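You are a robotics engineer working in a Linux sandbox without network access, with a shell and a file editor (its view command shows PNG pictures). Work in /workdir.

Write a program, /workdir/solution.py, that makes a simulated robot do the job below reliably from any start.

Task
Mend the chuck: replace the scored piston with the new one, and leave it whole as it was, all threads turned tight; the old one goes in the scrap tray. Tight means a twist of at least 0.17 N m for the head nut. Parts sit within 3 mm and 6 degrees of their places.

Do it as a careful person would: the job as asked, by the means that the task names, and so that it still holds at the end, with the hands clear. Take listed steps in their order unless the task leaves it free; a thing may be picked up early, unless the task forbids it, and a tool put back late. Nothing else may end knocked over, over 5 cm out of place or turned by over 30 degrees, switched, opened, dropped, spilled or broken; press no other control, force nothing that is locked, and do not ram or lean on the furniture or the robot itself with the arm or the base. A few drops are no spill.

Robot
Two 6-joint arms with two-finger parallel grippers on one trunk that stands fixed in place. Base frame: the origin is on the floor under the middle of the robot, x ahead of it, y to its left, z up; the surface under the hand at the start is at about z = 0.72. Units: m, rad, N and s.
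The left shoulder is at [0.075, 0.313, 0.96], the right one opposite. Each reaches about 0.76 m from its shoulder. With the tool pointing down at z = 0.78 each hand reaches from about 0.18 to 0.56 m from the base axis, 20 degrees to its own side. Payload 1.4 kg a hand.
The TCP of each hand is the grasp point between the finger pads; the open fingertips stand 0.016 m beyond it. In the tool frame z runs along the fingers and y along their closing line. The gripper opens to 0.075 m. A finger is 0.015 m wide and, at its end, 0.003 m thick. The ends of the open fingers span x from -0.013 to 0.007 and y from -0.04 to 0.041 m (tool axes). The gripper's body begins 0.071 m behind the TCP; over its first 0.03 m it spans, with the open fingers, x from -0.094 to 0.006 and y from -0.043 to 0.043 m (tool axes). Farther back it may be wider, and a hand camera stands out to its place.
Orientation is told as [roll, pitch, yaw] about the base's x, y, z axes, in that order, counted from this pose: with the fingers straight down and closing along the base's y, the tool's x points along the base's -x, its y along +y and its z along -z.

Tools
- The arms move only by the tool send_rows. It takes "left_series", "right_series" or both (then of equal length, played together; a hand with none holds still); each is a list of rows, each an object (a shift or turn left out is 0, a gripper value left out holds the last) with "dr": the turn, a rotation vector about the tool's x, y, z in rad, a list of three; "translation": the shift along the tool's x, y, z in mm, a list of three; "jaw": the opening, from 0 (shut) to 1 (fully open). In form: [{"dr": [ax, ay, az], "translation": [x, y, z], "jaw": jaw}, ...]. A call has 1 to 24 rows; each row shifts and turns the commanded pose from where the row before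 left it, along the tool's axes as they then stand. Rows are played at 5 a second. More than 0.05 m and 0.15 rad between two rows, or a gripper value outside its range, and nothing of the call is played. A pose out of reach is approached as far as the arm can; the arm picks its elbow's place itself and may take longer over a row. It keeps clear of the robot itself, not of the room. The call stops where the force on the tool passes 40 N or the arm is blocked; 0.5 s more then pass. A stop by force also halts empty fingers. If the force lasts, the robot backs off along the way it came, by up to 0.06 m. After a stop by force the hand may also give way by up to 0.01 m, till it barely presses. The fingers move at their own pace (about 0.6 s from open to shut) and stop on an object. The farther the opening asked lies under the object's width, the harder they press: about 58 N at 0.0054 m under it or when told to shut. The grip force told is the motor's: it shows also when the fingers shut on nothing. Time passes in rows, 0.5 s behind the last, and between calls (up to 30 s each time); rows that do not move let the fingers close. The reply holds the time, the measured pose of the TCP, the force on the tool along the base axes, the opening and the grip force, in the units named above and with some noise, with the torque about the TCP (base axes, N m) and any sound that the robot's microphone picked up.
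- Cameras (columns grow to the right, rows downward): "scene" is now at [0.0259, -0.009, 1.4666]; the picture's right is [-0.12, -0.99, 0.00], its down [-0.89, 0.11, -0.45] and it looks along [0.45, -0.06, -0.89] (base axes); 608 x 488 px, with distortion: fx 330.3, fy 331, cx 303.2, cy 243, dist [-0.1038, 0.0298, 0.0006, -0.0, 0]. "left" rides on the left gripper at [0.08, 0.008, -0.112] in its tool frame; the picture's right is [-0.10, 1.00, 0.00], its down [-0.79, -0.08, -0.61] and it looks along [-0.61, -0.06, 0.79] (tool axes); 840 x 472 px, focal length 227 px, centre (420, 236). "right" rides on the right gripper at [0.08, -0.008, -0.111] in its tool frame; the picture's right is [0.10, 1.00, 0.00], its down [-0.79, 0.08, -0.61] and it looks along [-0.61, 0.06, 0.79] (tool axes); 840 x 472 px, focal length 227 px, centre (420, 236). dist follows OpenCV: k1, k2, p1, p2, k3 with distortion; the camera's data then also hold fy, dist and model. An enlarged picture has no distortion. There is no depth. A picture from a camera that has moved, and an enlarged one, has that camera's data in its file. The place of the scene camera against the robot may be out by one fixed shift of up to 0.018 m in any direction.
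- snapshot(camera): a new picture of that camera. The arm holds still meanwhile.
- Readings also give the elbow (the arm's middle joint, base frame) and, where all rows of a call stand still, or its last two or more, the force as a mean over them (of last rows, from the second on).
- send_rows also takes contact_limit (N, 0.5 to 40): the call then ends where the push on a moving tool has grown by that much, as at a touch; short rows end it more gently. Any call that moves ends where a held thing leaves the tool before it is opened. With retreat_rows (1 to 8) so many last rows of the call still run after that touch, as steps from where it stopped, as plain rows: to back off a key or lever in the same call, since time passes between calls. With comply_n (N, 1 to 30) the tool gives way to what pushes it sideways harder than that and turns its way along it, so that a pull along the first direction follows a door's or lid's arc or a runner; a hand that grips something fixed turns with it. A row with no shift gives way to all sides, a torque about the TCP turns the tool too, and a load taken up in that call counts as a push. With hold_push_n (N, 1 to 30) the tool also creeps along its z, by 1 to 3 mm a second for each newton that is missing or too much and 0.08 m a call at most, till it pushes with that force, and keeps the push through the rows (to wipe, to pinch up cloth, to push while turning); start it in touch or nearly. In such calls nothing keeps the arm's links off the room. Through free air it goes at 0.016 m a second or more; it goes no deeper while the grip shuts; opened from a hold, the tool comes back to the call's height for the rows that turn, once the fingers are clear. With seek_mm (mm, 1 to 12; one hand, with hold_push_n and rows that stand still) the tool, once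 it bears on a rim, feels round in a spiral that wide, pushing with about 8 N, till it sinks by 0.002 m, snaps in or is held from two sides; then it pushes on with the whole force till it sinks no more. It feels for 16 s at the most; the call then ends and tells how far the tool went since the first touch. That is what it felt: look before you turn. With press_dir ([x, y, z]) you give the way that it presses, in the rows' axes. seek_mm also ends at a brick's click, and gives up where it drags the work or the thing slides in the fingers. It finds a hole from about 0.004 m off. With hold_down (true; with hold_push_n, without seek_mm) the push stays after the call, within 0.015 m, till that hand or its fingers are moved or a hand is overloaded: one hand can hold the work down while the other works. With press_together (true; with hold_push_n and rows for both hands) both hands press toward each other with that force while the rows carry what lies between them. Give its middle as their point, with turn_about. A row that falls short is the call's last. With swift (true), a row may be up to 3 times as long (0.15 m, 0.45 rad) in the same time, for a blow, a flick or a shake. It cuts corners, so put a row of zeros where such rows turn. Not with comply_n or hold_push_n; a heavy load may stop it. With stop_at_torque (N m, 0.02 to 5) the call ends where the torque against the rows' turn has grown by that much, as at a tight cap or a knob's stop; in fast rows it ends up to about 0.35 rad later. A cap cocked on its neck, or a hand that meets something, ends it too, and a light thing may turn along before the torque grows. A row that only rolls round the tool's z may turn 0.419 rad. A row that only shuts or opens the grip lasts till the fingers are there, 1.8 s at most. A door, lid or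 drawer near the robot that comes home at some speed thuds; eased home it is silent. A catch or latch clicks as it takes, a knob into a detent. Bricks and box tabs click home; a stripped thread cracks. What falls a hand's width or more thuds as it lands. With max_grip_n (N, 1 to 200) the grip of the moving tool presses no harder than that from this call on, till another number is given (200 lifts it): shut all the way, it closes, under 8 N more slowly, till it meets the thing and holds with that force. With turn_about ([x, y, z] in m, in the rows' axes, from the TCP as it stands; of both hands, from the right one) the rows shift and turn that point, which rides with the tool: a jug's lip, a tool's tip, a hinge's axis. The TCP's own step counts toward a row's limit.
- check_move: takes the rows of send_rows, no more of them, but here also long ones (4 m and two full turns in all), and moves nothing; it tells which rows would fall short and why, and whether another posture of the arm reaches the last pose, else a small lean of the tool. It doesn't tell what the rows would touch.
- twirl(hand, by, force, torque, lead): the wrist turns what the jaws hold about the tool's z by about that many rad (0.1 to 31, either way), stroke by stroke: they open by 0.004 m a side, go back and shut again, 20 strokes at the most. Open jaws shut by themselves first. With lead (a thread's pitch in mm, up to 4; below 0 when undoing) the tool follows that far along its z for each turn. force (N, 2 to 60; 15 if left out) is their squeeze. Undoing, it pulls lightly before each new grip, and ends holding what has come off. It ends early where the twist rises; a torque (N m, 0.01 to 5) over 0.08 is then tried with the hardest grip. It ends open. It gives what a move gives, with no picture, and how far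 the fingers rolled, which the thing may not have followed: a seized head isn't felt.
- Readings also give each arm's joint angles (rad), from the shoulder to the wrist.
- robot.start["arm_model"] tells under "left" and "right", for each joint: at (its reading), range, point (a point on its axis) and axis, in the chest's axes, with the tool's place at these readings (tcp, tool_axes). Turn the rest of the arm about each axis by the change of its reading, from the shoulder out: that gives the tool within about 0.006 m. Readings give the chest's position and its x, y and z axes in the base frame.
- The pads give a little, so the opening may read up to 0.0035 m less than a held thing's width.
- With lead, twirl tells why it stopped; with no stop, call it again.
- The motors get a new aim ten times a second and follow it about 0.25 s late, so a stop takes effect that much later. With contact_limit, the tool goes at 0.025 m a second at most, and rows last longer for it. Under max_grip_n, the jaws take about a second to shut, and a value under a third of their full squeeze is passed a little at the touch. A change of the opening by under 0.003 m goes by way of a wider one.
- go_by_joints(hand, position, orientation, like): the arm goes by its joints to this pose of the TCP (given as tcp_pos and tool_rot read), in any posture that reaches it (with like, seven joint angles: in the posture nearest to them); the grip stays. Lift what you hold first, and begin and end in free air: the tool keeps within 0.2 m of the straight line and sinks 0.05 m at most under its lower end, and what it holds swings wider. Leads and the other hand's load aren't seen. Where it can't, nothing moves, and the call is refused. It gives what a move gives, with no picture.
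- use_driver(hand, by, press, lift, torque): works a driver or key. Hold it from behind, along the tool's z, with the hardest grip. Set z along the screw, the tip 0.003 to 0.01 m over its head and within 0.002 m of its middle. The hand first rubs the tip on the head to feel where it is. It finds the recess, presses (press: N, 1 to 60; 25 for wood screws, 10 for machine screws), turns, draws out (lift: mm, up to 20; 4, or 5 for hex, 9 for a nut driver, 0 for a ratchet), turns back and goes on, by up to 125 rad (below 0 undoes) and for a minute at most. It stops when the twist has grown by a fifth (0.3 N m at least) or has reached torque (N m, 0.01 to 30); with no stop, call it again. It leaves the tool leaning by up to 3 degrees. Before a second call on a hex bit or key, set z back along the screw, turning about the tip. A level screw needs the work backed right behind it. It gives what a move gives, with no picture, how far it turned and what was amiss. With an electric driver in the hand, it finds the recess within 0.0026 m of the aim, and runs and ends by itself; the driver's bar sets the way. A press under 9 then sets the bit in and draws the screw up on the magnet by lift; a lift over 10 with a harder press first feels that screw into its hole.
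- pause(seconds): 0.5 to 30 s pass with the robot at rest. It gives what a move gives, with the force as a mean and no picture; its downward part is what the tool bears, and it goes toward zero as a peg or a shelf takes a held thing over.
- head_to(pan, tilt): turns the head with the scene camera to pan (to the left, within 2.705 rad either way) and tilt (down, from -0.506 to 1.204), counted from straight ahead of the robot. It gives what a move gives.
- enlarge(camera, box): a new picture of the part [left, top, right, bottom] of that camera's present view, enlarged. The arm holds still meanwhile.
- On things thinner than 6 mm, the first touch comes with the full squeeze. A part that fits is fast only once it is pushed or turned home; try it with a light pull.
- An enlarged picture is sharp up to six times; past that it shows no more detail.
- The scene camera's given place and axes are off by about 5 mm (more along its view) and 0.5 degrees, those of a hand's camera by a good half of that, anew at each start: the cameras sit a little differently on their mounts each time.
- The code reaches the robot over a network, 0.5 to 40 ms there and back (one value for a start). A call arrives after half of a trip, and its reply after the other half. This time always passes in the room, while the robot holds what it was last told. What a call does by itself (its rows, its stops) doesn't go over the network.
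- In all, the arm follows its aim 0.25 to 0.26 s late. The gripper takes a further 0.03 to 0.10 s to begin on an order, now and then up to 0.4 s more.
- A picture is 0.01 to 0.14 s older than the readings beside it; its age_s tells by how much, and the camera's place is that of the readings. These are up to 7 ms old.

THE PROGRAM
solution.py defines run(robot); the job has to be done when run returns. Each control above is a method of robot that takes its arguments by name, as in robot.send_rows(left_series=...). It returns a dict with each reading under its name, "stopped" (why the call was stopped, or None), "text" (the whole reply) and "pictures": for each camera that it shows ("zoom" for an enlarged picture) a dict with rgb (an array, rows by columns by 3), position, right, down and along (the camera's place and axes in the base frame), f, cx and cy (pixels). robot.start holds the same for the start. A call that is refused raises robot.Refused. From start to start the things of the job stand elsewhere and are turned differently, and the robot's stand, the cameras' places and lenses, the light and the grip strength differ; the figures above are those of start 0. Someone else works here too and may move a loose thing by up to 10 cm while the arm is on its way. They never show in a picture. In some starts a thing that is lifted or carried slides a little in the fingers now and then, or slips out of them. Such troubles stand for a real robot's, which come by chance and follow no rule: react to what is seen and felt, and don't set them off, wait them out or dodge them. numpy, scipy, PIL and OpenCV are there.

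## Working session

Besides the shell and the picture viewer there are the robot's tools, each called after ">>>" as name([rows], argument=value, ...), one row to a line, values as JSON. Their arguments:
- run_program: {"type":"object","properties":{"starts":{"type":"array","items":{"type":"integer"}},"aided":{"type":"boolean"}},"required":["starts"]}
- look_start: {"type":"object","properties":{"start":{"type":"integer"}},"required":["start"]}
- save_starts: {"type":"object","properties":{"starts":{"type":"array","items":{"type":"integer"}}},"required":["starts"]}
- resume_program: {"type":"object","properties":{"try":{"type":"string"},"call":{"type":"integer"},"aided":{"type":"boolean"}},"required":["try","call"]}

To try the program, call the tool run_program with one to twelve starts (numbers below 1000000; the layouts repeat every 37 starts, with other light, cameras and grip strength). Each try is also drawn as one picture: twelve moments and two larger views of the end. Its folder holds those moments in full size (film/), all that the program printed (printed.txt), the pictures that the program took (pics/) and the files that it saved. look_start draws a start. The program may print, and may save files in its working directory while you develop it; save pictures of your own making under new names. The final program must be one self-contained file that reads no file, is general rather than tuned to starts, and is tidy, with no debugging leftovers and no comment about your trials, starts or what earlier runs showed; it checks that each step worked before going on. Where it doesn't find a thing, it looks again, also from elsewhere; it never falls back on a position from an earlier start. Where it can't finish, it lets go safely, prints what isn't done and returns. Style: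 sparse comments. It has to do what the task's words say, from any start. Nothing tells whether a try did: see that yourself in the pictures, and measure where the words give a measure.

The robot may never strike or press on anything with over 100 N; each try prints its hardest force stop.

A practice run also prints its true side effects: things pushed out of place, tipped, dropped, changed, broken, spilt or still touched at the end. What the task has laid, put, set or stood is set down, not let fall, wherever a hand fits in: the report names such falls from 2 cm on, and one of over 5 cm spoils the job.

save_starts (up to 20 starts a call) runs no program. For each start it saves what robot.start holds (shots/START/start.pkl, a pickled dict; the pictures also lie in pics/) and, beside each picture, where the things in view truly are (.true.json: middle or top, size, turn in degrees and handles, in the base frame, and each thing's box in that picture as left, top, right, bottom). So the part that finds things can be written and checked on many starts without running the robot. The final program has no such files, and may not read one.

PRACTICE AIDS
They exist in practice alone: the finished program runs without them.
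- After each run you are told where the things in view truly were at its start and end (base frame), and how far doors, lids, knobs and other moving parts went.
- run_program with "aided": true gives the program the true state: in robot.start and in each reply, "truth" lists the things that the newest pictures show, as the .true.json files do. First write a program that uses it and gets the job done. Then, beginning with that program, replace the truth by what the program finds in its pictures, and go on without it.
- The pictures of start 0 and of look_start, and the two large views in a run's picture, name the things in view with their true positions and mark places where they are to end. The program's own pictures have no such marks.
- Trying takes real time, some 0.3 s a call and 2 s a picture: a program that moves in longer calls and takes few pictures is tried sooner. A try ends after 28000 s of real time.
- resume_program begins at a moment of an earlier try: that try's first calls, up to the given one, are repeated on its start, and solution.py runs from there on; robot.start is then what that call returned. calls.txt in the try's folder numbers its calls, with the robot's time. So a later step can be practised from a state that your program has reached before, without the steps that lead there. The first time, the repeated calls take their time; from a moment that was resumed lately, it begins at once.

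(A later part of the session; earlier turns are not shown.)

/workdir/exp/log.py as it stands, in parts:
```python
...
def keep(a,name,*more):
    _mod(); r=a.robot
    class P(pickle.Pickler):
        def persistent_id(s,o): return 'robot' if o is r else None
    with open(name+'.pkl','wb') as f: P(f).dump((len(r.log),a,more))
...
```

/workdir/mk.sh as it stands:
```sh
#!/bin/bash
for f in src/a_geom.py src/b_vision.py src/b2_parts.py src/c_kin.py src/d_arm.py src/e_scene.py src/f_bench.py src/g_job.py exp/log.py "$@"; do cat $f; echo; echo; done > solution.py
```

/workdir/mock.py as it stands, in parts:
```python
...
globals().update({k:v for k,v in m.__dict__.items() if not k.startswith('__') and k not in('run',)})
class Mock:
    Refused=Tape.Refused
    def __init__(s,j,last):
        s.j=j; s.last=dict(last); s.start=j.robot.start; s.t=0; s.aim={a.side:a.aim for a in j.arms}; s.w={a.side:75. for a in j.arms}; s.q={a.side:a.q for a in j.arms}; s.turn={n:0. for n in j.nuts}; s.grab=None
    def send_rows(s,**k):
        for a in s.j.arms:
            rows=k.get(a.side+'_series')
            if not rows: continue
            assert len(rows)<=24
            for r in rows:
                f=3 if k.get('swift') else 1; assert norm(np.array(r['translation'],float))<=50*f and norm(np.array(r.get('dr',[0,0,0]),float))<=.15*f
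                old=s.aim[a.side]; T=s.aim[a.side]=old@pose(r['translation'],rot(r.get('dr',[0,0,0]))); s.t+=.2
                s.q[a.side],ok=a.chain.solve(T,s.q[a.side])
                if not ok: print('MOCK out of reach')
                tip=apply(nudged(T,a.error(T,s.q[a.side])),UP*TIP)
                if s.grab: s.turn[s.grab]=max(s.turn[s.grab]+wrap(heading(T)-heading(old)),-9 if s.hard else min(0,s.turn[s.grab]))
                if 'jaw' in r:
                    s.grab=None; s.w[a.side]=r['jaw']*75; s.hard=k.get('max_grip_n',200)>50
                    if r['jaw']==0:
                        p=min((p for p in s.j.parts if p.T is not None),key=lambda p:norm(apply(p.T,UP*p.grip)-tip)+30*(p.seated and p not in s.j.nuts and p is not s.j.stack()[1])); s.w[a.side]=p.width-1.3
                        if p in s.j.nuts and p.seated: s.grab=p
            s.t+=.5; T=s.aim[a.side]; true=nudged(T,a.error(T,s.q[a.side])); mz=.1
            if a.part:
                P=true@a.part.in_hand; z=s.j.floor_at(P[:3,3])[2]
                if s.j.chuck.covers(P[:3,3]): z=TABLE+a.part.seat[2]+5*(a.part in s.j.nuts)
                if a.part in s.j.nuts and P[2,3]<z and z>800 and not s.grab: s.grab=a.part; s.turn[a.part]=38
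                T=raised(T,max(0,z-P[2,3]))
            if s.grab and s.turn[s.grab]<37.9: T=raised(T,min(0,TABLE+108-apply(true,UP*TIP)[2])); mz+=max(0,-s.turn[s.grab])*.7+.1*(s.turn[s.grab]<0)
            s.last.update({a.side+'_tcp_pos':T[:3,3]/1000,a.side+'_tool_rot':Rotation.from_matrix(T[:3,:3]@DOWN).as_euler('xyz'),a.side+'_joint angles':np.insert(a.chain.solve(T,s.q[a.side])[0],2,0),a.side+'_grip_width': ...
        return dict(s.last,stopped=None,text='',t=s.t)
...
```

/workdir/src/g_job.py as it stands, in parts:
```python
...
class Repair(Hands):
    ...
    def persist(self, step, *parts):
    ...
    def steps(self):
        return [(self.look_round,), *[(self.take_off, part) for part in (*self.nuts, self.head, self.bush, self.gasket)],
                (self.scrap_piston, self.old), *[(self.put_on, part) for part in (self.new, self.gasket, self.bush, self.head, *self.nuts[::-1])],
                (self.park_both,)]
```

```bash
cd /workdir && sed -n 1,290p src/g_job.py
```

```text
# ---------------------------------------------------------------- moving things about

def hand_points(width):
    """Points on the fingers, the gripper's body and the camera, in the tool's axes."""
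    finger = np.array([(-4, 3, 16), (6, 3, 16), (-18, 5, 2), (6, 5, 2), (-32, 10, -16), (6, 10, -16), (-48, 17, -31), (6, 17, -33),
                       (-68, 22, -41), (-68, 0, -41), (-93, 25, -46), (-93, 0, -46), (6, 25, -50)]) + (0, width / 2, 0)
    body = [(x, y, -71) for x in (-94, -44, 6) for y in (0, 45)] + [(60, 24, -92), (100, 24, -105), (105, 24, -135), (-80, 35, -200)]
    half = np.vstack([finger, body])
    return np.vstack([half, half * (1, -1, 1)])


def grip_of(part, lean, yaw=0.0):
    """The part's pose in the axes of a tool that holds it."""
    return inv(hand(UP * part.grip, yaw, lean))


def cheapest(options):
    return min(options, key=lambda option: option[0])


class Hands(Bench):
    """Picks, carries and sets down parts, clear of everything else."""
    STAND = np.array([180.0, 915.0])

    def other(self, arm):
        return self.arms[arm is self.arms[0]]

    def holder(self, part):
        return next((arm for arm in self.arms if arm.part is part), None)

    def clash(self, arm, tool, width, but=(), load=None):
        """How far the hand and its load would reach into the margin round anything else."""
        points = apply(tool, np.vstack([hand_points(width), np.zeros((0, 3)) if load is None else load]))
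        depths = [thing.depth_of(points).max() + 8 for thing in self.things(arm.part, *but)]
        depths.append((self.STAND - points[:, ::2]).min(1).max())
        depths.append(np.minimum(lookup(self.blocked, points), TABLE + 280 - points[:, 2]).max())
        return max(0.0, *depths)

    def above(self, arm, T, rise):
        """The pose that much higher, or as high as the arm reaches."""
        return next((raised(T, h) for h in np.arange(rise, 0, -6) if arm.room(raised(T, h)) > DEG), T)

    def travel(self, arm, goal, jaw=None):
        """Go up, across and down to a pose, no higher than the things in the way ask for."""
        load = apply(arm.part.in_hand, arm.part.corners()) if arm.part else np.zeros((0, 3))
        width, best = max(arm.width, jaw or 0), None
        short = norm(gap(goal, arm.T)[:2]) < 20
        for level in TABLE + np.array([0] * int(short) + [60, 90, 120, 132, 150, 180]):
            ends = [self.above(arm, T, level - apply(T, np.vstack([load, UP * TIP]))[:, 2].min()) for T in (arm.T, goal)]
            up, down = arm.line([ends[0]], 20), arm.line([goal], 15, start=ends[1])
            across = arm.arc(up[-1], down[0])
            fine = np.linspace(across[0], across[-1], 2 * len(across))
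            depth = sum(self.clash(arm, arm.true_pose(q), width, load=load) for q in fine)
            if best is None or depth < best[0] - 5:
                best = depth, up + across[1:] + down[1:]
            if depth == 0:
                break
        print('  travel', arm.side, goal[:3, 3].round(), 'level', level, 'clash', round(best[0]), len(best[1]))  #D
        arm.parked = False
        arm.steer(eased(best[1]), jaw=jaw)
        arm.settle(goal, 10)

    def park(self, arm):
        if not arm.parked:
            rest = hand(arm.chain.points[0] * (0, 1.07, 0) + (270, 0, TABLE + 340), 0, 25 * DEG)
            up = arm.line([self.above(arm, arm.T, TABLE + 190 - arm.T[2, 3])], 25)
            arm.steer(eased(up + arm.arc(up[-1], arm.joints_for(rest))[1:]))
            arm.parked = True

    def park_both(self):
        for arm in self.arms:
            self.park(arm)

    def view_of_chuck(self, arm, height, turn, lean):
        middle = self.chuck.T[:3, 3]
        bearing = arm.bearing(middle)
        for back in range(20, 400, 20):
            tip = middle + (-back * np.cos(bearing), -back * np.sin(bearing), height)
            view = hand(tip, bearing + turn * DEG * min(1, 60 / back), (lean + min(back / 10, 20)) * DEG)
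            if arm.room(view) > 6 * DEG:
                return view
        raise Trouble('the chuck is out of reach')

    def wake(self, arm):
        """Clear the way for an arm and, the first time, find where its camera and its hand truly are."""
        self.park(self.other(arm))
        if arm.sighted:
            return
        reach = norm(GRID - arm.chain.points[0][:2])
        plain = inset(self.bare & ~self.shadow(self.things(), 0)) * (reach < 470) * (GRID[..., 0] > 350)
        for at in peaks(plain, 80, 4):
            yaw = arm.bearing(np.r_[at, 0])
            self.travel(arm, hand((*(at - 70 * np.array([np.cos(yaw), np.sin(yaw)])), TABLE + 150), yaw))
            if arm.find_mount():
                break
        fixes = 0
        for view in ((175, 0, 10), (150, 45, 0), (150, -45, 0), (140, 0, 32), (140, 80, 10), (160, -20, 20)):
            self.travel(arm, self.view_of_chuck(arm, *view))
            fixes += self.fix(arm)
        if fixes < 3:
            raise Trouble(f"the {arm.side} hand's camera does not find the chuck")
        arm.sighted = True

    def stance(self, arm, part, T, in_hand):
        """What it costs to hold a part at this pose, and for a round part the turn of that pose which costs least."""
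        on_chuck = self.chuck.covers(T[:3, 3])
        top = max(apply(t.T, t.corners())[:, 2].max() for t in self.stack() if t is not part)
        rise = top + 10 - T[2, 3] if on_chuck else 45
        but = self.stack() if on_chuck else [t for t in self.things() if t.covers(T[:3, 3])]
        bearing, best = arm.bearing(T[:3, 3]), (np.inf, None)
        for turned in [upright(T[:3, 3], bearing + yaw * DEG) for yaw in sorted(range(-100, 101, 20), key=abs)] if part.round else [T]:
            tool = turned @ inv(in_hand)
            cost = abs(wrap(heading(tool) - bearing))
            if cost < best[0]:
                cost += self.clash(arm, tool, part.width + 16, (part, *but)) / 2
            if cost < best[0]:
                room = arm.room(raised(tool, rise), tool) / DEG
                cost += max(0, 8 - room) ** 2 / 6 if room > 1 else np.inf
            if cost < best[0]:
                best = cost, turned
        return best

    def plan(self, arm, part, *poses, leans=None):
        """The cost of the best grip with which an arm gets a part to all of these poses, and that grip."""
        best = (np.inf, None)
        for k, lean in enumerate(leans or part.leans):
            for yaw in (0,) if part.round else (0, np.pi):
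                if k < best[0]:
                    grip = grip_of(part, lean, yaw)
                    best = cheapest([best, (k + sum(self.stance(arm, part, T, grip)[0] for T in poses), grip)])
        return best

    def tool_at(self, arm, part, T, in_hand):
        """The pose of a tool that holds a part at this place."""
        T = None if in_hand is None else self.stance(arm, part, T, in_hand)[1]
        if T is None:
            raise Trouble(f'the {arm.side} hand cannot hold the {part.name} there')
        return T @ inv(in_hand)

    def free_spot(self, part, near, arms, cost):
        """The pose on bare table, close to a point and to these arms, that suits a cost best."""
        free = self.bare.copy()
        for thing in self.things(part) + [place for owner, place in self.kept.items() if owner is not part]:
            free &= thing.depth_of(np.dstack([GRID, np.full(free.shape, thing.T[2, 3] + 1)])) < 0
        room, edge = inset(free), inset(self.bare)
        reach = np.max([norm(GRID - arm.chain.points[0][:2]) for arm in arms], 0)
        outline = np.array([(x, y, 0) for x in np.linspace(part.low[0], part.high[0], 5) for y in (part.low[1], 0, part.high[1])])
        spots = []
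        for at in GRID[::4, ::4][((room > 35) & (reach < 600))[::4, ::4]]:
            for turn in turns(1 if part.round else 8, 2 * np.pi):
                T = upright((*at, TABLE), yaw_of(self.chuck.T)) @ turn
                clear = lookup(room, apply(T, outline)).min()
                if clear > 22:
                    risk = max(0, 40 - clear) / 8 + max(0, 80 - lookup(edge, apply(T, outline)).min()) / 20
                    spots.append((norm(at - near[:2]) / 40 + risk + max(0, lookup(reach, at) - (440 if part.round else 400)) / 15, T))
        best = (np.inf, None)
        for base, T in sorted(spots, key=lambda spot: spot[0]):
            if base + 1.5 < best[0]:
                best = cheapest([best, (base + cost(T), T)])
        if best[1] is None:
            raise Trouble(f'there is no free place for the {part.name}')
        print('  spot', part.name, apply(inv(self.chuck.T), best[1][:3, 3]), round(best[0], 1))  #D
        return best[1]

    def clamp(self, arm, part, force=200):
        arm.jaws(0, max_grip_n=force)
        if not part.fills(arm):
            show(arm, 'MISSED')  #D
            raise part.lost('is not between the fingers')

    def hold(self, arm, part, in_hand):
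        arm.part, part.seated, part.in_hand = part, False, in_hand.copy()
        part.in_hand[1, 3] = 0

    def release(self, arm):
        self.things()
        part, arm.part = arm.part, None
        arm.go(arm.T)
        arm.jaws(part.width + 14)

    def pick(self, arm, part, grip):
        """Take a loose part from where it stands."""
        self.wake(arm)
        hover = part.high[2] - part.grip + 18
        for _ in range(4):
            tool = self.tool_at(arm, part, part.T, grip)
            self.travel(arm, raised(tool, hover), jaw=part.width + 22)
            self.fix(arm)
            if not (self.see(arm, part, 20) or self.see(arm, part, 110)):
                raise part.lost('is not where it was')
            if norm(gap(part.T, tool @ grip)[:2]) < 6:
                break
        if part.round:
            part.T = upright(part.T[:3, 3], yaw_of(tool @ grip))
        tool = part.T @ inv(grip)
        arm.settle(raised(tool, hover - 12), 1.5)
        arm.settle(raised(tool, max(0, 4 - part.grip)), 0.8, pace=6)
        if part.grip < 4:
            arm.go(raised(tool, -2), pace=2)
        self.clamp(arm, part)
        self.hold(arm, part, inv(arm.T) @ part.T)
        arm.go(raised(arm.T, 20), pace=6)
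        self.see_held(arm)

    def put(self, arm, T):
        """Set the held part down on the table or in a tray."""
        part = arm.part
        self.travel(arm, raised(self.tool_at(arm, part, T, part.in_hand), 20))
        self.see_held(arm)
        self.fix(arm)
        tool = self.tool_at(arm, part, T, part.in_hand)
        arm.settle(raised(tool, 10), 2, tries=2)
        for depth in range(5, 26, 5):
            arm.go(raised(tool, -depth), pace=3)
            show(arm, 'put %.1f' % (arm.T[2, 3] - tool[2, 3]))  #D
            if arm.T[2, 3] > tool[2, 3] - depth + 3:
                break
        if arm.T[2, 3] > tool[2, 3] + 10:
            self.bare &= norm(GRID - T[:2, 3]) > 20
            raise Trouble(f'something is in the way of the {part.name}')
        self.release(arm)
        part.stands_at(upright(self.floor_at(part.T[:3, 3]), part.yaw))
        arm.go(raised(arm.T, part.high[2] - part.grip + 18), pace=8)
        if not self.see(arm, part, 15):
            raise part.lost('does not stand where it was put')

    def bring(self, part, goal, arms, leans=None):
        """Get a part into the fingers of one of these arms, with a grip that suits its goal; by way of the table if need be."""
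        def to_goal(arm, *poses):
            return self.plan(arm, part, *poses, goal, leans=leans)

        taker = min(arms, key=lambda arm: to_goal(arm)[0])
        giver, limit = self.holder(part), to_goal(taker)[0] + 5
        if giver in arms and self.stance(giver, part, goal, part.in_hand)[0] < limit:
            return giver
        if not giver:
            giver = min(self.arms, key=lambda arm: self.plan(arm, part, part.T)[0])
            cost, grip, arm = cheapest((*to_goal(arm, part.T), arm) for arm in arms)
            print('BRING', part.name, cost, limit, arm.side)  #D
            if cost < limit + self.plan(giver, part, part.T)[0]:
                self.pick(arm, part, grip)
                return arm
            self.pick(giver, part, self.plan(giver, part, part.T)[1])
        between_us = (giver.chain.points[0] + taker.chain.points[0]) / 2 + (280, 0, 0)
        self.put(giver, self.free_spot(part, between_us, (giver, taker),
                                       lambda T: self.stance(giver, part, T, part.in_hand)[0] + to_goal(taker, T)[0] - limit + 5))
        self.pick(taker, part, to_goal(taker, part.T)[1])
        return taker

    def locate(self, thing):
        """Find a thing anew whose place has been lost: a part on the chuck, else anywhere on the table."""
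        if thing.T is None and thing in self.parts and self.chuck.covers(thing.last, 30):
            for turn in (0, 45):
                if thing.T is None:
                    self.wake(self.arm)
                    self.travel(self.arm, self.view_of_chuck(self.arm, 140, turn, 0), jaw=OPEN)
                    self.see_on_chuck(self.arm, thing)
        if thing.T is None:
            self.park_both()
            if thing is not self.scrap:
                self.find_part(thing)
            elif not self.find_tray(thing, self.surveys()):
                raise Trouble('the scrap tray is not in sight')


# ---------------------------------------------------------------- the repair

class Repair(Hands):
    PITCH, THREAD = 1.0, 6.1 * 2 * np.pi
    TWIST = 0.34

    def lift_off(self, part):
        """Draw a part up off the chuck."""
        arm = self.arm
        grip = self.plan(arm, part, part.T)[1]
        tool, rise = self.tool_at(arm, part, part.T, grip), TABLE + self.chuck.high[2] + 9 - part.T[2, 3]
        self.travel(arm, raised(tool, rise - part.grip), jaw=part.width + 14)
        self.fix(arm)
        arm.settle(raised(tool, rise - part.grip - 5), 1.5)
        arm.settle(raised(tool, 5), 1.5)
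        self.fix(arm)
        arm.settle(raised(tool, -1.0 * (part is self.gasket)), 0.7)
        self.clamp(arm, part)
        in_hand, top = inv(arm.T) @ tool @ grip, raised(arm.T, rise)
        arm.go(top, pace=4)
        arm.settle(top, 5)
        self.hold(arm, part, in_hand)
        self.see_held(arm)

    def aside(self, part, cost):
```

```bash
cd /workdir && sed -n 290,530p src/g_job.py
```

```text
    def aside(self, part, cost):
        middle = self.chuck.T[:3, 3]
        return self.free_spot(part, middle + 0.12 * (self.arm.chain.points[0] - middle), [self.arm], cost)

    def keep_place(self, part):
        """Keep a place on the table free for a large part, before the small ones take the room."""
        grip, place = self.plan(self.arm, part, part.T)[1], Thing(part.name, part.solids)
        place.T = self.aside(part, lambda T: self.stance(self.arm, part, T, grip)[0])
        self.kept[part] = place

    def height(self, seat):
        """How far the held part is above its seat."""
        return (self.arm.T @ self.arm.part.in_hand)[2, 3] - seat[2, 3]

    def line_up(self, seat, attempt):
        """The tool's pose for seating the held part, which is brought just over where it engages; later attempts feel round that place."""
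        arm, part = self.arm, self.arm.part
        if attempt == 0:
            self.travel(arm, raised(seat, part.entry + 14) @ inv(part.in_hand))
            self.see_held(arm)
        arm.settle(raised(seat, part.entry + 5) @ inv(part.in_hand), 1.2)
        self.see_held(arm)
        self.fix(arm)
        seat = pose(0.7 * np.sqrt(max(0, attempt - 1)) * np.array([np.cos(2.4 * attempt), np.sin(2.4 * attempt), 0])) @ seat
        seat = bias(self, seat, attempt)  #D
        arm.settle(raised(seat, part.entry + 2) @ inv(part.in_hand), 0.45)
        print('  lined up', len(self.robot.log), gap(arm.T @ part.in_hand, seat) / U)  #D
        return seat @ inv(part.in_hand)

    def feel_round(self, tool):
        """Circle ever wider while the part bears lightly on the rim."""
        self.arm.go(*[pose(k / 4 * np.array([np.cos(0.8 * k), np.sin(0.8 * k), 0])) @ tool for k in range(1, 24)], tool)

    def insert(self, part):
        """Lower the held part on to the chuck and press it home."""
        arm = self.arm
        seat = self.tool_at(arm, part, self.seat_of(part), part.in_hand) @ part.in_hand
        for attempt in range(10):
            tool = self.line_up(seat, attempt)
            arm.go(raised(tool, part.entry - 9), pace=2)
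            show(arm, 'entered %.1f' % (self.height(seat) - part.entry))  #D
            if self.height(seat) > part.entry - 5:
                self.feel_round(raised(tool, part.entry - 8))
                show(arm, 'felt %.1f' % (self.height(seat) - part.entry))  #D
            if self.height(seat) > part.entry - 4:
                continue
            arm.go(raised(tool, -2), pace=4)
            arm.go(arm.T, arm.T, arm.T, push=5)
            show(arm, 'pressed %.1f' % self.height(seat))  #D
            if self.height(seat) < 1.8:
                break
        else:
            raise Trouble(f'the {part.name} does not go on to its seat')
        self.release(arm)
        part.T, part.seated = self.seat_of(part), True
        arm.go(raised(arm.T, self.chuck.high[2] + 10 - part.seat[2] - part.grip), pace=8)

    def sweep(self, nut):
        """The lean of the hand, and its first and last yaw, for the longest stroke round a stud."""
        stud, best = self.seat_of(nut)[:3, 3], (0.5, None)
        for lean in nut.leans:
            first = None
            for yaw in self.arm.bearing(stud) + np.radians(range(-126, 127, 6)):
                if self.arm.room(hand(stud + UP * 32, yaw, lean), hand(stud + UP * 8, yaw, lean)) < 5.5 * DEG:
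                    first = None
                    continue
                first = yaw if first is None else first
                if yaw - first - 1.5 * lean > best[0]:
                    best = yaw - first - 1.5 * lean, (lean, first, yaw)
        if best[1] is None:
            raise Trouble('a stud is out of reach')
        print('SWEEP', np.degrees(best[1]))  #D
        return best[1]

    def turn(self, start, stud, angle, heights, **options):
        """Swing the hand from a pose round the stud, rising by these heights on the way."""
        t = np.linspace(0, 1, int(abs(angle) / 0.37) + 2)[1:]
        rise = np.interp(t, np.linspace(0, 1, len(heights)), heights)
        poses = [upright(stud + UP * h, angle * k) @ pose(-stud) @ start for k, h in zip(t, rise)]
        self.arm.go(*poses, spin=0.41, swift=True, **options)

    def take_hold(self, nut, yaw, lean, force=200, look=False):
        """Shut the fingers on a nut that is on its stud, with the hand at this yaw."""
        arm, stud = self.arm, self.seat_of(nut)[:3, 3]
        tool = hand(stud + UP * 11, yaw, lean)
        if norm(apply(arm.T, UP * TIP) - stud) < 25:
            arm.jaws(44, max_grip_n=200)
            now = arm.bearing(stud) + wrap(heading(arm.T) - arm.bearing(stud))
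            self.turn(hand(stud + UP * 11, now, lean), stud, yaw - now, (7, 7, 7, 7, 0))
        else:
            self.travel(arm, raised(tool, 21), jaw=44)
            look = True
        if look:
            self.fix(arm)
        arm.settle(tool, 1.0)
        self.clamp(arm, nut, force)
        return tool

    def unscrew(self, nut):
        """Undo a nut under a light pull, stroke by stroke, until it comes off in the fingers."""
        arm, stud = self.arm, self.seat_of(nut)[:3, 3]
        lean, first, last = self.sweep(nut)
        for _ in np.arange(0, 2 * self.THREAD, last - first):
            tool = self.take_hold(nut, first, lean)
            level, in_hand = arm.T[2, 3], inv(arm.T) @ upright(stud + UP * 6, first)
            self.turn(tool, stud, last - first, (0, 10, 10, 10))
            print('  undone %.2f rise %.1f' % (_ / 2 / np.pi, arm.T[2, 3] - level))  #D
            if arm.T[2, 3] - level > 4:
                arm.go(hand(stud + UP * 30, last, lean))
            if arm.T[2, 3] - level > 12:
                self.hold(arm, nut, in_hand)
                self.see_held(arm)
                return
        raise Trouble('a nut does not come off')

    def start_thread(self, nut):
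        """Put a nut on its stud and turn it until it stands a pull."""
        arm, stud = self.arm, self.seat_of(nut)[:3, 3]
        lean, first, last = self.sweep(nut)
        self.bring(nut, self.seat_of(nut), [arm], [lean])
        seat = upright(stud, last)
        for attempt in range(10):
            tool = self.line_up(seat, attempt)
            arm.go(raised(tool, nut.entry - 5), pace=2)
            arm.go(arm.T, arm.T, push=4)
            show(arm, 'on stud %.1f' % self.height(seat))  #D
            self.turn(raised(tool, self.height(seat)), stud, first - last, (0, -1), push=4)
            level = self.height(seat)
            show(arm, 'started %.1f' % level)  #D
            arm.go(raised(arm.T, 9), pace=3)
            show(arm, 'pulled %.1f' % (self.height(seat) - level)); truth(self.robot, 'nut')  #D
            if self.height(seat) - level < 4:
                self.release(arm)
                nut.T, nut.seated = raised(seat, 3), True
                return
            self.turn(arm.T, stud, last - first, (3, 3))
        raise Trouble('a nut does not catch its thread')

    def tighten(self, nut):
        """Run a nut down in a grip that slips once it is snug, then twist it tight in the hardest grip."""
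        arm, stud = self.arm, self.seat_of(nut)[:3, 3]
        lean, first, last = self.sweep(nut)
        drags = []
        for turned in np.arange(2 * (last - first), 2 * self.THREAD, last - first):
            self.turn(self.take_hold(nut, last, lean, 12), stud, first - last, (0, 0))
            drags.append(arm.moment[2])
            if turned < self.THREAD + 1:
                continue
            nut.T, drag, twists = self.seat_of(nut), np.clip(np.median(drags), 0.05, 0.15), []
            self.take_hold(nut, (first + last) / 2 + 0.5, lean, look=True)
            while len(twists) < (30 if np.median(twists[-3:] or 0) > 0.08 else 8):
                arm.play([upright(stud, -2 * DEG) @ pose(-stud) @ arm.aim], rest=2)
                twists.append(arm.moment[2] - drag)
                if len(twists) > 2 and np.median(twists[-3:]) > self.TWIST:
                    print('  TIGHT', len(self.robot.log), np.round(drags, 2), np.round(twists, 2), gap(arm.aim, arm.read)[5] / DEG)  #D
                    arm.go(arm.T)
                    arm.jaws(44)
                    arm.go(raised(arm.T, 20))
                    return
            print('  NOT TIGHT', np.round(twists, 2))  #D
        raise Trouble('a nut does not come tight')

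    def look_round(self):
        self.park_both()
        self.find_chuck()
        self.arm = min(self.arms, key=lambda arm: norm(arm.chain.points[0] - self.chuck.T[:3, 3]))
        self.find_tray(self.stock, [self.survey])
        self.locate(self.scrap)
        self.locate(self.new)
        self.map_table()
        self.keep_place(self.gasket)
        self.keep_place(self.head)

    def take_off(self, part):
        self.locate(part)
        if part.seated:
            self.wake(self.arm)
            (self.unscrew if part in self.nuts else self.lift_off)(part)
        if self.holder(part):
            self.put(self.arm, self.aside(part, lambda T: self.stance(self.arm, part, T, part.in_hand)[0]))
        self.kept.pop(part, None)

    def scrap_piston(self, part):
        self.locate(self.scrap)
        self.locate(part)
        if part.seated:
            self.wake(self.arm)
            self.lift_off(part)
        if not self.holder(part) and self.scrap.covers(part.T[:3, 3], -15):
            return
        arm = self.bring(part, raised(self.scrap.T, 4), self.arms)
        self.travel(arm, raised(self.tool_at(arm, part, raised(self.scrap.T, 4), part.in_hand), 45))
        if not (self.see(arm, self.scrap, 24) or self.see(arm, self.scrap, 110)):
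            raise self.scrap.lost('is not where it was')
        self.put(arm, raised(self.scrap.T, 4))

    def put_on(self, part):
        self.locate(part)
        if part in self.nuts:
            if not part.seated:
                self.start_thread(part)
            self.tighten(part)
        else:
            if part.seated and not self.is_home(part):
                self.lift_off(part)
            if not part.seated:
                self.bring(part, self.seat_of(part), [self.arm])
                self.insert(part)
        if not (self.see_on_chuck(self.arm, part) and self.is_home(part)):
            raise part.lost('does not sit in its place')

    def regroup(self):
        """After a step has failed, ease the hands, note what they have lost and open the empty ones."""
        self.things()
        for arm in self.arms:
            if not arm.parked:
                arm.play(between(arm.aim, arm.read, 10, 0.1), rest=3)
                if arm.part and not arm.part.fills(arm):
                    arm.part.lost('has slipped')
                    arm.part = None
                if not arm.part and arm.squeeze > 3:
                    arm.jaws(arm.width + 16, max_grip_n=200)

    def persist(self, step, *parts):
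        for left in range(5, -1, -1):
            try:
                return step(*parts)
            except (Trouble, self.robot.Refused) as trouble:
                print('TROUBLE', len(self.robot.log), trouble); truth(self.robot, '')  #D
                self.regroup()
                if not left:
                    raise

    def steps(self):
        return [(self.look_round,), *[(self.take_off, part) for part in (*self.nuts, self.head, self.bush, self.gasket)],
                (self.scrap_piston, self.old), *[(self.put_on, part) for part in (self.new, self.gasket, self.bush, self.head, *self.nuts[::-1])],
                (self.park_both,)]
```

```bash
cd /workdir && cat src/b_vision.py src/b2_parts.py; cat ed.py
```

```text
# ---------------------------------------------------------------- shapes and their edges

MIX = np.array([[0.3, 0.5, 0.2], [2.0, -2.0, 0.0], [1.0, 1.0, -2.0]], np.float32).T


def tone(rgb):
    """Log brightness and two log colour ratios: steps in these ignore exposure and colour cast."""
    return np.log(np.asarray(rgb, np.float32) + 14) @ MIX


class Solid:
    """A convex upright prism: the corners of a polygon (or one point), rounded off by a radius."""

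    def __init__(self, stuff, corners, radius, z0, z1, rims=(0, 1), spacing=None):
        self.stuff, self.radius, self.z, self.rims, self.spacing = stuff, radius, (z0, z1), rims, spacing
        self.corners = np.array(corners, float).reshape(-1, 2)
        self.round = len(self.corners) == 1
        spacing = spacing or (1.6 if self.round else 3.0)
        if self.round:
            a = np.linspace(0, 2 * np.pi, max(10, int(6.3 * radius / spacing)), endpoint=False)
            out = np.c_[np.cos(a), np.sin(a)]
            outline = self.corners + radius * out
        else:
            outline, out, facets = [], [], []
            for p, q in zip(self.corners, np.roll(self.corners, -1, 0)):
                n = max(1, int(norm(q - p) / spacing))
                side = np.array([q[1] - p[1], p[0] - q[0]]) / norm(q - p)
                outline += [p + (q - p) * (k + 0.5) / n + radius * side for k in range(n)]
                out += [side] * n
                facets.append(side)
            if radius:
                facets += [(np.cos(a), np.sin(a)) for a in np.radians([30, 60, 120, 150, 210, 240, 300, 330])]
            outline, out, self.facets = np.array(outline), np.array(out), np.array(facets)
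            self.offsets = (self.facets @ self.corners.T).max(1) + radius
        along = np.c_[-out[:, 1], out[:, 0], np.zeros(len(out))]
        self.points = np.vstack([np.zeros((0, 3))] + [np.c_[outline, np.full(len(out), self.z[k])] for k in rims])
        self.along = np.tile(along, (len(rims), 1))
        n = int((z1 - z0) / spacing)
        self.levels = z0 + (z1 - z0) * (np.arange(n) + 0.5) / max(n, 1)

    def edges(self, eye):
        d = self.corners - eye[:2]
        if not len(self.levels) or norm(d).min() <= self.radius + 0.1:
            return self.points, self.along
        middle = np.arctan2(*d.mean(0)[::-1])
        bearing = middle + wrap(np.arctan2(d[:, 1], d[:, 0]) - middle)
        points = [self.points]
        for sign in (1, -1):
            graze = bearing + sign * np.arcsin(self.radius / norm(d))
            k = np.argmax(sign * graze)
            xy = self.corners[k] + sign * self.radius * np.array([-np.sin(graze[k]), np.cos(graze[k])])
            points.append(np.c_[np.tile(xy, (len(self.levels), 1)), self.levels])
        return np.vstack(points), np.vstack([self.along, np.tile(UP, (2 * len(self.levels), 1))])

    def moved(self, shift):
        return Solid(self.stuff, self.corners + shift[:2], self.radius, *np.add(self.z, shift[2]), self.rims, self.spacing)

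    def hull(self):
        a = np.radians(np.arange(0, 360, 30))
        ring = (self.corners[:, None] + self.radius * np.c_[np.cos(a), np.sin(a)]).reshape(-1, 2)
        return np.vstack([np.c_[ring, np.full(len(ring), z)] for z in self.z])

    def hit(self, eye, rays):
        """Depth at which each ray enters (inf for a miss), and whether it does so through the side."""
        with np.errstate(divide='ignore', invalid='ignore'):
            ta, tb = (self.z[0] - eye[2]) / rays[:, 2], (self.z[1] - eye[2]) / rays[:, 2]
            if self.round:
                o, d = eye[:2] - self.corners[0], rays[:, :2]
                a, b = (d * d).sum(1), d @ o
                root = np.sqrt(b * b - a * (o @ o - self.radius ** 2))
                enter, leave = (-b - root) / a, (-b + root) / a
            else:
                rate = rays[:, :2] @ self.facets.T
                t = (self.offsets - self.facets @ eye[:2]) / rate
                enter, leave = np.where(rate < 0, t, -np.inf).max(1), np.where(rate >= 0, t, np.inf).min(1)
            flat = np.minimum(ta, tb)
            first = np.maximum(enter, flat)
            inside = (first < np.minimum(leave, np.maximum(ta, tb))) & (first > 0)
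        return np.where(inside, first, np.inf), enter > flat


def disc(stuff, diameter, z0, z1, at=(0, 0), **more):
    return Solid(stuff, [at], diameter / 2, z0, z1, **more)


def slab(stuff, length, width, radius, z0, z1, at=(0, 0), **more):
    corners = np.array([(1, 1), (-1, 1), (-1, -1), (1, -1)]) * (length / 2 - radius, width / 2 - radius)
    return Solid(stuff, corners + at, radius, z0, z1, **more)


def hole(diameter, z, at=(0, 0), stuff='hole'):
    return disc(stuff, diameter, z - 0.03, z + 0.03, at, rims=(1,), spacing=1.2)


def is_round(solids):
    return not any(solid.corners.any() for solid in solids)


class Shot:
    """A picture without distortion; T is the camera's pose in the frame that things are told in."""

    def __init__(self, picture, T=None):
        self.rgb = np.asarray(picture['rgb'], np.uint8)
        self.f, self.centre = float(picture['f']), np.array([picture['cx'], picture['cy']]) - 0.5
        self.T = camera_pose(picture) if T is None else T
        self.size = np.array(self.rgb.shape[1::-1])
        self.smooth = cv2.GaussianBlur(self.rgb.astype(np.float32), (0, 0), 0.7)
        self.tone = tone(self.smooth)
        self.hidden, self.softened = np.zeros(self.rgb.shape[:2], np.uint8), {}

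    def soft(self, sigma):
        if sigma not in self.softened:
            self.softened[sigma] = cv2.GaussianBlur(self.tone, (0, 0), sigma)
        return self.softened[sigma]

    def project(self, points):
        p = apply(inv(self.T), points)
        return self.centre + self.f * p[..., :2] / np.maximum(p[..., 2:], 1.0)

    def rays(self, pixels):
        flat = (np.asarray(pixels, float) - self.centre) / self.f
        return np.concatenate([flat, np.ones(flat.shape[:-1] + (1,))], -1) @ self.T[:3, :3].T

    def on_level(self, pixels, z):
        rays = self.rays(pixels)
        return self.T[:3, 3] + rays * (z - self.T[2, 3]) / rays[..., 2:]

    def shows(self, pixels, border=4):
        inside = np.all((pixels > border) & (pixels < self.size - 1 - border), -1)
        at = np.clip(np.nan_to_num(pixels), 0, self.size - 1).astype(int)
        return inside & (self.hidden[at[..., 1], at[..., 0]] == 0)


def camera_pose(picture):
    axes = Rotation.from_matrix(np.array([picture['right'], picture['down'], picture['along']], float).T)
    return pose(np.array(picture['position']) * 1000, axes.as_matrix())


def sample(image, pixels):
    pixels = np.ascontiguousarray(pixels, np.float32)
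    return cv2.remap(image, pixels, None, cv2.INTER_LINEAR, borderMode=cv2.BORDER_REPLICATE)


def cast(shot, bodies, pixels):
    """For each pixel the depth, a number for the face that it shows, and that face's row of LOOKS."""
    rays = shot.rays(pixels)
    depth = np.full(len(rays), 1e6)
    face, look = np.full(len(rays), -2), np.zeros(len(rays), int)
    count = 0
    for solids, T in bodies:
        eye, local = apply(inv(T), shot.T[:3, 3]), rays @ T[:3, :3]
        for solid in solids:
            t, side = solid.hit(eye, local)
            nearer = t < depth
            depth[nearer] = t[nearer]
            face[nearer] = 2 * count + side[nearer]
            look[nearer] = 2 * STUFF_ROW[solid.stuff] + side[nearer]
            count += 1
    return depth, face, look


class Outline:
    """The edge points of a body that a shot should show, each with the step in tone expected across it."""

    def __init__(self, shot, solids, T, others=()):
        eye = apply(inv(T), shot.T[:3, 3])
        found = [solid.edges(eye) for solid in solids]
        points, along = np.vstack([e[0] for e in found]), np.vstack([e[1] for e in found])
        owner = np.repeat(np.arange(len(solids)), [len(e[0]) for e in found])
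        pixels = shot.project(apply(T, points))
        tangent = shot.project(apply(T, points + 0.1 * along)) - pixels
        depth = apply(inv(shot.T) @ T, points)[:, 2]
        scale = shot.f / np.maximum(depth, 1.0)
        keep = shot.shows(pixels) & (depth > 20) & (norm(tangent) > 0.025 * scale)
        normal = tangent[:, ::-1] * (1, -1) / np.maximum(norm(tangent), 1e-9)[:, None]
        points, owner, pixels, normal, depth, scale = (v[keep] for v in (points, owner, pixels, normal, depth, scale))
        aside = normal * np.maximum(0.4 * scale, 1.5)[:, None]
        deep, face, look = (v.reshape(2, -1) for v in cast(shot, [(solids, T), *others], np.vstack([pixels + aside, pixels - aside])))
        own = face // 2 == owner
        flush = (look[0] == look[1]) & (abs(deep[0] - deep[1]) < 2)
        keep = ~flush & (face[0] != face[1]) & np.any(own & (abs(deep - depth) < 5), 0) & np.all(own | (deep > depth - 2.5), 0)
        self.points, self.owner, self.pixels, self.normal = points[keep], owner[keep], pixels[keep], normal[keep]
        self.look = look[:, keep]
        floor = cast(shot, others, shot.project(T[None, :3, 3]))[2][0]
        plus, minus = (LOOKS + np.outer(SHINE, TINTS[floor]))[self.look]
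        self.step = plus[:, :3] - minus[:, :3]
        self.spread = np.sqrt(plus[:, 3:] ** 2 + minus[:, 3:] ** 2 + (0.35 * self.step) ** 2)

    def likeness(self, steps, faint=0.09):
        """How well measured steps (points x places x 3) suit each edge point, from 0 to 1."""
        power = (steps * steps).sum(-1)
        misfit = (((steps - 0.85 * self.step[:, None]) / self.spread[:, None]) ** 2).sum(-1)
        return power ** 2 / (power ** 2 + faint ** 4) / (1 + misfit / 5) ** 2

    def candidates(self, shot, reach):
        """Offsets along each normal at which the picture has an edge, and their likeness."""
        t = np.arange(-reach - 4, reach + 5)
        line = self.pixels[:, None] + t[None, :, None] * self.normal[:, None]
        tangent = (self.normal[:, ::-1] * (1, -1))[:, None]
        colours = sum(sample(shot.smooth, line + k * tangent) for k in (-1.5, 0, 1.5)) / 3
        slope, profile = norm((colours[:, 4:-2] - colours[:, 2:-4]) @ MIX), tone(colours)
        steps = (profile[:, 6:-2] + profile[:, 7:-1] - profile[:, 2:-6] - profile[:, 1:-7]) / 2
        left, mid, right = slope[:, :-2], slope[:, 1:-1], slope[:, 2:]
        peak = (mid > left) & (mid >= right) & shot.shows(line[:, 4:-4])
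        offset = t[4:-4] + np.where(peak, 0.5 * (left - right) / np.minimum(left - 2 * mid + right, -1e-6), 0)
        return offset, self.likeness(steps) * peak * mid ** 2 / (mid ** 2 + 3.5 ** 2)

    def scan(self, shot, reach, stride):
        """Mean likeness for each shift of the whole outline on a grid: the shifts and their scores."""
        grid = np.arange(-(reach // stride), reach // stride + 1) * stride
        shifts = np.stack(np.meshgrid(grid, grid), -1).reshape(-1, 2).astype(np.float32)
        shifts = shifts[norm(shifts) <= reach]
        soft = shot.soft(0.4 * stride)
        at = self.pixels.astype(np.float32)[:, None] + shifts
        aside = (self.normal * (1.5 + 0.5 * stride)).astype(np.float32)[:, None]
        return shifts, self.likeness(sample(soft, at + aside) - sample(soft, at - aside)).mean(0)


def stiffness(shift, turn):
    """Information matrix of a pose known to within these mm and degrees (one value or one per axis)."""
    return np.diag(1 / np.r_[np.ones(3) * shift, np.ones(3) * turn * DEG] ** 2)


class Fit:
    """Pose T of a body, drawn from a guess onto the edges in one or more shots."""

    def __init__(self, shots, solids, guess, prior, others=(), search=0.0, slack=1.5, trace=Outline):
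        self.T, self.score, self.count, self.info = guess, 0.0, 0, np.zeros((6, 6))
        scale = [s.f / max(apply(inv(s.T), guess[:3, 3])[2], 50.0) for s in shots]
        if trace is Outline and is_round(solids):
            prior = prior + 1e9 * np.outer(*[np.r_[0, 0, 0, guess[:3, 2]]] * 2)
        if search:
            self.slide(shots[0], trace(shots[0], solids, guess, others), search * scale[0], prior)
        for wide in (slack, slack / 2.5, 0.0):
            self.outlines = [trace(s, solids, self.T, others) for s in shots]
            self.count = sum(len(o.points) for o in self.outlines)
            if self.count < 12:
                self.score = 0.0
                return
            seen = [(s, o, max(wide * k, 1.3)) for s, o, k in zip(shots, self.outlines, scale) if len(o.points)]
            found = [o.candidates(s, int(2.5 * blur + 2)) for s, o, blur in seen]
            for shrink in (1, 1, 0.85, 0.7, 0.6, 0.6):
                self.info, pull, total = np.zeros((6, 6)), np.zeros(6), 0.0
                for (s, o, blur), (offset, like) in zip(seen, found):
                    J, moved = self.linear(s, o)
                    miss = offset - moved[:, None]
                    w = like * np.exp(-0.5 * (miss / max(blur * shrink, 1.1)) ** 2)
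                    o.miss = (w * miss).sum(1) / (w.sum(1) + 1e-9)
                    o.weight = w.sum(1) / (w.sum(1) + 0.15)
                    self.info += J.T @ (J * o.weight[:, None]) / blur ** 2
                    pull += J.T @ (o.weight * o.miss) / blur ** 2
                    total += o.weight.sum()
                self.T = nudged(self.T, np.linalg.solve(self.info + prior, pull + prior @ gap(guess, self.T)))
            self.score = total / self.count

    def linear(self, shot, outline):
        """How far each edge point moves along its normal for a nudge of the body, and how far it has."""
        world = apply(self.T, outline.points)
        p = apply(inv(shot.T), world)
        n = outline.normal
        g = np.c_[n, -(n * p[:, :2]).sum(1) / p[:, 2]] * (shot.f / p[:, 2:]) @ shot.T[:3, :3].T
        return np.c_[g, np.cross(world - self.T[:3, 3], g)], ((shot.project(world) - outline.pixels) * n).sum(1)

    def slide(self, shot, outline, reach, prior):
        if len(outline.points) >= 12:
            shifts, scores = outline.scan(shot, reach, max(2, int(reach / 14)))
            best = shifts[np.argmax(scores * (1 - 0.15 * (norm(shifts) / reach) ** 2))]
            J = self.linear(shot, outline)[0][:, :3]
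            step = np.linalg.solve(J.T @ J / len(J) + prior[:3, :3], J.T @ (outline.normal @ best) / len(J))
            self.T = nudged(self.T, np.r_[step, 0, 0, 0])
# ---------------------------------------------------------------- the parts

# Colour of the top and of the side, and how much brightness and hue vary.
STUFF = {
    'table': ((205, 185, 145), (205, 185, 145), 0.25, 0.08),
    'black': ((40, 38, 33), (35, 33, 28), 0.3, 0.1),
    'body': ((155, 162, 120), (110, 113, 78), 0.25, 0.1),
    'label': ((165, 152, 127), (165, 152, 127), 0.2, 0.08),
    'gasket': ((110, 42, 34), (88, 35, 27), 0.25, 0.2),
    'head': ((80, 80, 64), (64, 59, 42), 0.25, 0.1),
    'steel': ((185, 170, 146), (150, 132, 100), 0.4, 0.12),
    'mirror': ((160, 146, 128), (160, 142, 110), 0.6, 0.25),
    'rust': ((100, 72, 49), (86, 60, 39), 0.25, 0.12),
    'brass': ((175, 138, 80), (190, 148, 76), 0.35, 0.15),
    'ring': ((60, 75, 90), (60, 75, 90), 0.35, 0.4),
    'red': ((160, 52, 40), (130, 42, 33), 0.25, 0.3),
    'blue': ((78, 100, 126), (62, 78, 98), 0.25, 0.3),
    'hole': ((35, 30, 22), (35, 30, 22), 0.6, 0.2),
    'finger': ((55, 52, 47), (55, 52, 47), 0.3, 0.1),
}
STUFF_ROW = {name: k for k, name in enumerate(STUFF)}
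LOOKS = np.array([[*tone(v[side]), v[2], v[3], v[3]] for v in STUFF.values() for side in (0, 1)], np.float32)
# The sides of bare metal take on the colour of a tray that it stands in.
SHINE = np.array([side * (name in ('mirror', 'rust', 'brass')) for name in STUFF for side in (0, 1)])
TINTS = (LOOKS - LOOKS[0]) * (1, 1, 1, 0, 0, 0) * np.repeat([name in ('red', 'blue') for name in STUFF], 2)[:, None]

TABLE = 720.0
STUDS = [(-45.0, 0.0), (45.0, 0.0)]
SIGNS = [(1, 1), (-1, 1), (-1, -1), (1, -1)]
BODY = [slab('black', 148.9, 78.4, 1.5, 0, 8.4), slab('body', 112.2, 44.5, 3, 8.4, 66),
        slab('label', 60.1, 0.2, 0, 21.6, 50, (0, -22.3)), hole(25.4, 66),
        *[disc('steel', 9.1, 8.4, 11.7, (66.35 * a, 31.25 * b)) for a, b in SIGNS],
        *[disc('steel', 5.8, 92, 104.4, at, rims=(1,)) for at in STUDS]]
GASKET = [slab('gasket', 116, 48, 3, 0.2, 4.9), hole(17.3, 4.9), *[hole(7.6, 4.9, at) for at in STUDS]]
JAW = np.array([(16.6, 0), (26.9, 0), (26.9, 12.8), (11.25, 12.8)])
HEAD = [slab('head', 112, 44, 3, 0, 26), hole(12, 26), *[hole(7.4, 26, at) for at in STUDS],
        *[Solid('black', (JAW * (a, b))[::a * b], 0, 26, 34) for a, b in SIGNS]]
NUT = [disc('mirror', 25, 8.5, 17.2, rims=(0,)), disc('mirror', 24.5, 17.2, 17.8, rims=(1,)),
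       disc('mirror', 13, 0, 8.5, rims=(0,)), hole(6.7, 17.8), hole(6.7, 0)]
BUSH = [disc('brass', 26, 4.5, 15), disc('brass', 16, 0, 4.5, rims=(0,)), hole(11.2, 15), hole(11.2, 0)]


def piston(stuff, seals):
    return [disc(stuff, 23.9, 0.8, 16), disc(seals, 24.1, 3.2, 6.1), disc(seals, 24.1, 10.2, 13.1),
            disc(stuff, 10, 16, 42.5, rims=(0,)), disc(stuff, 7.6, 42.5, 44, rims=(1,))]


def tray(stuff, length, width, height):
    walls = [slab(stuff, length - 20, 3.5, 0, 0, height, (0, s * (width / 2 - 1.75))) for s in (1, -1)]
    walls += [slab(stuff, 3.5, width - 20, 0, 0, height, (s * (length / 2 - 1.75), 0)) for s in (1, -1)]
    return [slab(stuff, length - 1, width - 1, 12, 0, 4, rims=()), *walls]


# The outline of a finger as its own hand's camera sees it, from the pad's far edge round the tip.
FINGER = np.array([(-30.7, 0.05, -21.2), (-24.7, 0.05, -9.7), (-17.6, 0.05, 1.6), (-11.3, 0.05, 9.1), (-4.2, 0.05, 16.4),
                   (7.5, 0.05, 15.25), (6.17, 0.6, 15.38), (6.17, 2.0, 15.38), (6.18, 2.94, 13.87), (6.27, 4.82, 3.32),
                   (6.37, 6.92, -8.75), (6.4, 7.83, -12.77), (6.5, 12.84, -24.84), (6.6, 17.82, -36.91),
                   (6.67, 21.2, -44.95), (6.72, 23.03, -50.99)])
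FINGER_SAMPLES = (5, 5, 5, 5, 5, 0, 5, 0, 10, 10, 3, 10, 10, 6, 4)
TIP = 16.0


class FingerOutline(Outline):
    def __init__(self, shot, corners, T, others=()):
        spans = list(zip(corners[:-1], corners[1:], FINGER_SAMPLES))
        points = np.array([a + (b - a) * (k + 0.5) / n for a, b, n in spans for k in range(n)]) + (0, shot.width / 2, 0)
        along = np.array([(b - a) / norm(b - a) for a, b, n in spans for _ in range(n)])
        points, along = np.vstack([points, points * (1, -1, 1)]), np.vstack([along, along * (-1, 1, -1)])
        pixels = shot.project(apply(T, points))
        tangent = shot.project(apply(T, points + 0.1 * along)) - pixels
        keep = shot.shows(pixels)
        self.points, self.pixels = points[keep], pixels[keep]
        self.normal = (tangent[:, ::-1] * (1, -1) / norm(tangent)[:, None])[keep]
        step = LOOKS[0, :3] - LOOKS[2 * STUFF_ROW['finger'], :3]
        self.step, self.spread = np.tile(step, (keep.sum(), 1)), np.tile((0.6, 0.4, 0.4), (keep.sum(), 1))
def sub(path,a,b):
    path='/workdir/src/'+path if '/' not in path else path
    s=open(path).read(); assert s.count(a)==1,(path,s.count(a),a); open(path,'w').write(s.replace(a,b))
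def method(path,name,new):
    """replace a def (method or function) by new text"""
    import re
    path='/workdir/src/'+path if '/' not in path else path
    L=open(path).read().split('\n'); k=[i for i,l in enumerate(L) if re.match(r'\s*def '+name+r'\(',l)]; assert len(k)==1,(name,k); k=k[0]
    ind=len(L[k])-len(L[k].lstrip()); e=k+1
    while e<len(L) and (not L[e].strip() or len(L[e])-len(L[e].lstrip())>ind): e+=1
    while not L[e-1].strip(): e-=1
    new=new.strip('\n').split('\n') if new.strip() else []
    if not new: e+=1
    open(path,'w').write('\n'.join(L[:k]+new+L[e:]))
```

```bash
cd /workdir && cat > exp/e10.py <<'E'
def exp(robot):
    j=Repair(robot)
    for k,s in enumerate(j.steps()):
        print('STEP',k,s[0].__name__,[p.name for p in s[1:]],'call',len(robot.log),'cpu %.0f'%time.process_time()); j.persist(*s)
        keep(j,'s%d'%k)
E
grep -n "def bias" exp/*.py; tail -3 exp/log.py; ./mk.sh exp/e10.py; sed -i 's/^class Mock:/m.Arm.STICK=m.Arm.PLAY=m.Arm.DRAG=np.zeros(6); m.Arm.SPRING=m.Arm.SPRING*3\nclass Mock:/' mock.py; (time python3 mock.py 017_start23 > /tmp/mock23.txt 2>&1) & python3 mock.py 017_start11 > /tmp/mock11.txt 2>&1; wait; tail -30 /tmp/mock23.txt
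```

```text
        def persistent_load(s,o): return robot
    n,a,more=P(open('/workdir/runs/'+path+'.pkl','rb')).load(); robot.log=[None]*n
    return (a,*more)
  travel right [442.   8. 886.] level 720.0 clash 0 10
  travel right [517.  67. 877.] level 780.0 clash 0 8
  travel right [459.  17. 877.] level 780.0 clash 0 11
  travel right [486.  44. 897.] level 780.0 clash 0 13
  travel right [381.   4. 799.] level 780.0 clash 0 11
  travel right [615. -98. 810.] level 840.0 clash 0 20
  travel right [615. -98. 785.] level 780.0 clash 0 6
274 put -0.0 T [615.8 -98.  764.6] aim-read [ 0.   0.  -4.3 -0.  -0.   0. ] F [3.8 1.8 6. ] M [0.  0.  0.1] w 8.7 0
STEP 6 put_on ['new piston'] 429.39999999998895 15.016554195
BRING new piston 3.0 5.296433641243986 left
  travel left [ 506. -110.  798.] level 780.0 clash 0 22
  travel left [531.  86. 840.] level 840.0 clash 0 16
Traceback (most recent call last):
  File "/workdir/mock.py", line 49, in <module>
    if __name__=='__main__': go(sys.argv[1])
                             ~~^^^^^^^^^^^^^
  File "/workdir/mock.py", line 47, in go
    for k,s in enumerate(j.steps()[1:]): print('STEP',k,s[0].__name__,[p.name for p in s[1:]],spy.r.t,time.process_time()); j.persist(*s)
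                                                                                                                            ~~~~~~~~~^^^^
  File "solution.py", line 1613, in persist
    return step(*parts)
  File "solution.py", line 1594, in put_on
    self.insert(part)
    ~~~~~~~~~~~^^^^^^
  File "solution.py", line 1425, in insert
    tool = self.line_up(seat, attempt)
  File "solution.py", line 1411, in line_up
    seat = bias(self, seat, attempt)  #D
           ^^^^
NameError: name 'bias' is not defined
real	0m17.498s
user	0m16.404s
sys	0m0.272s
```

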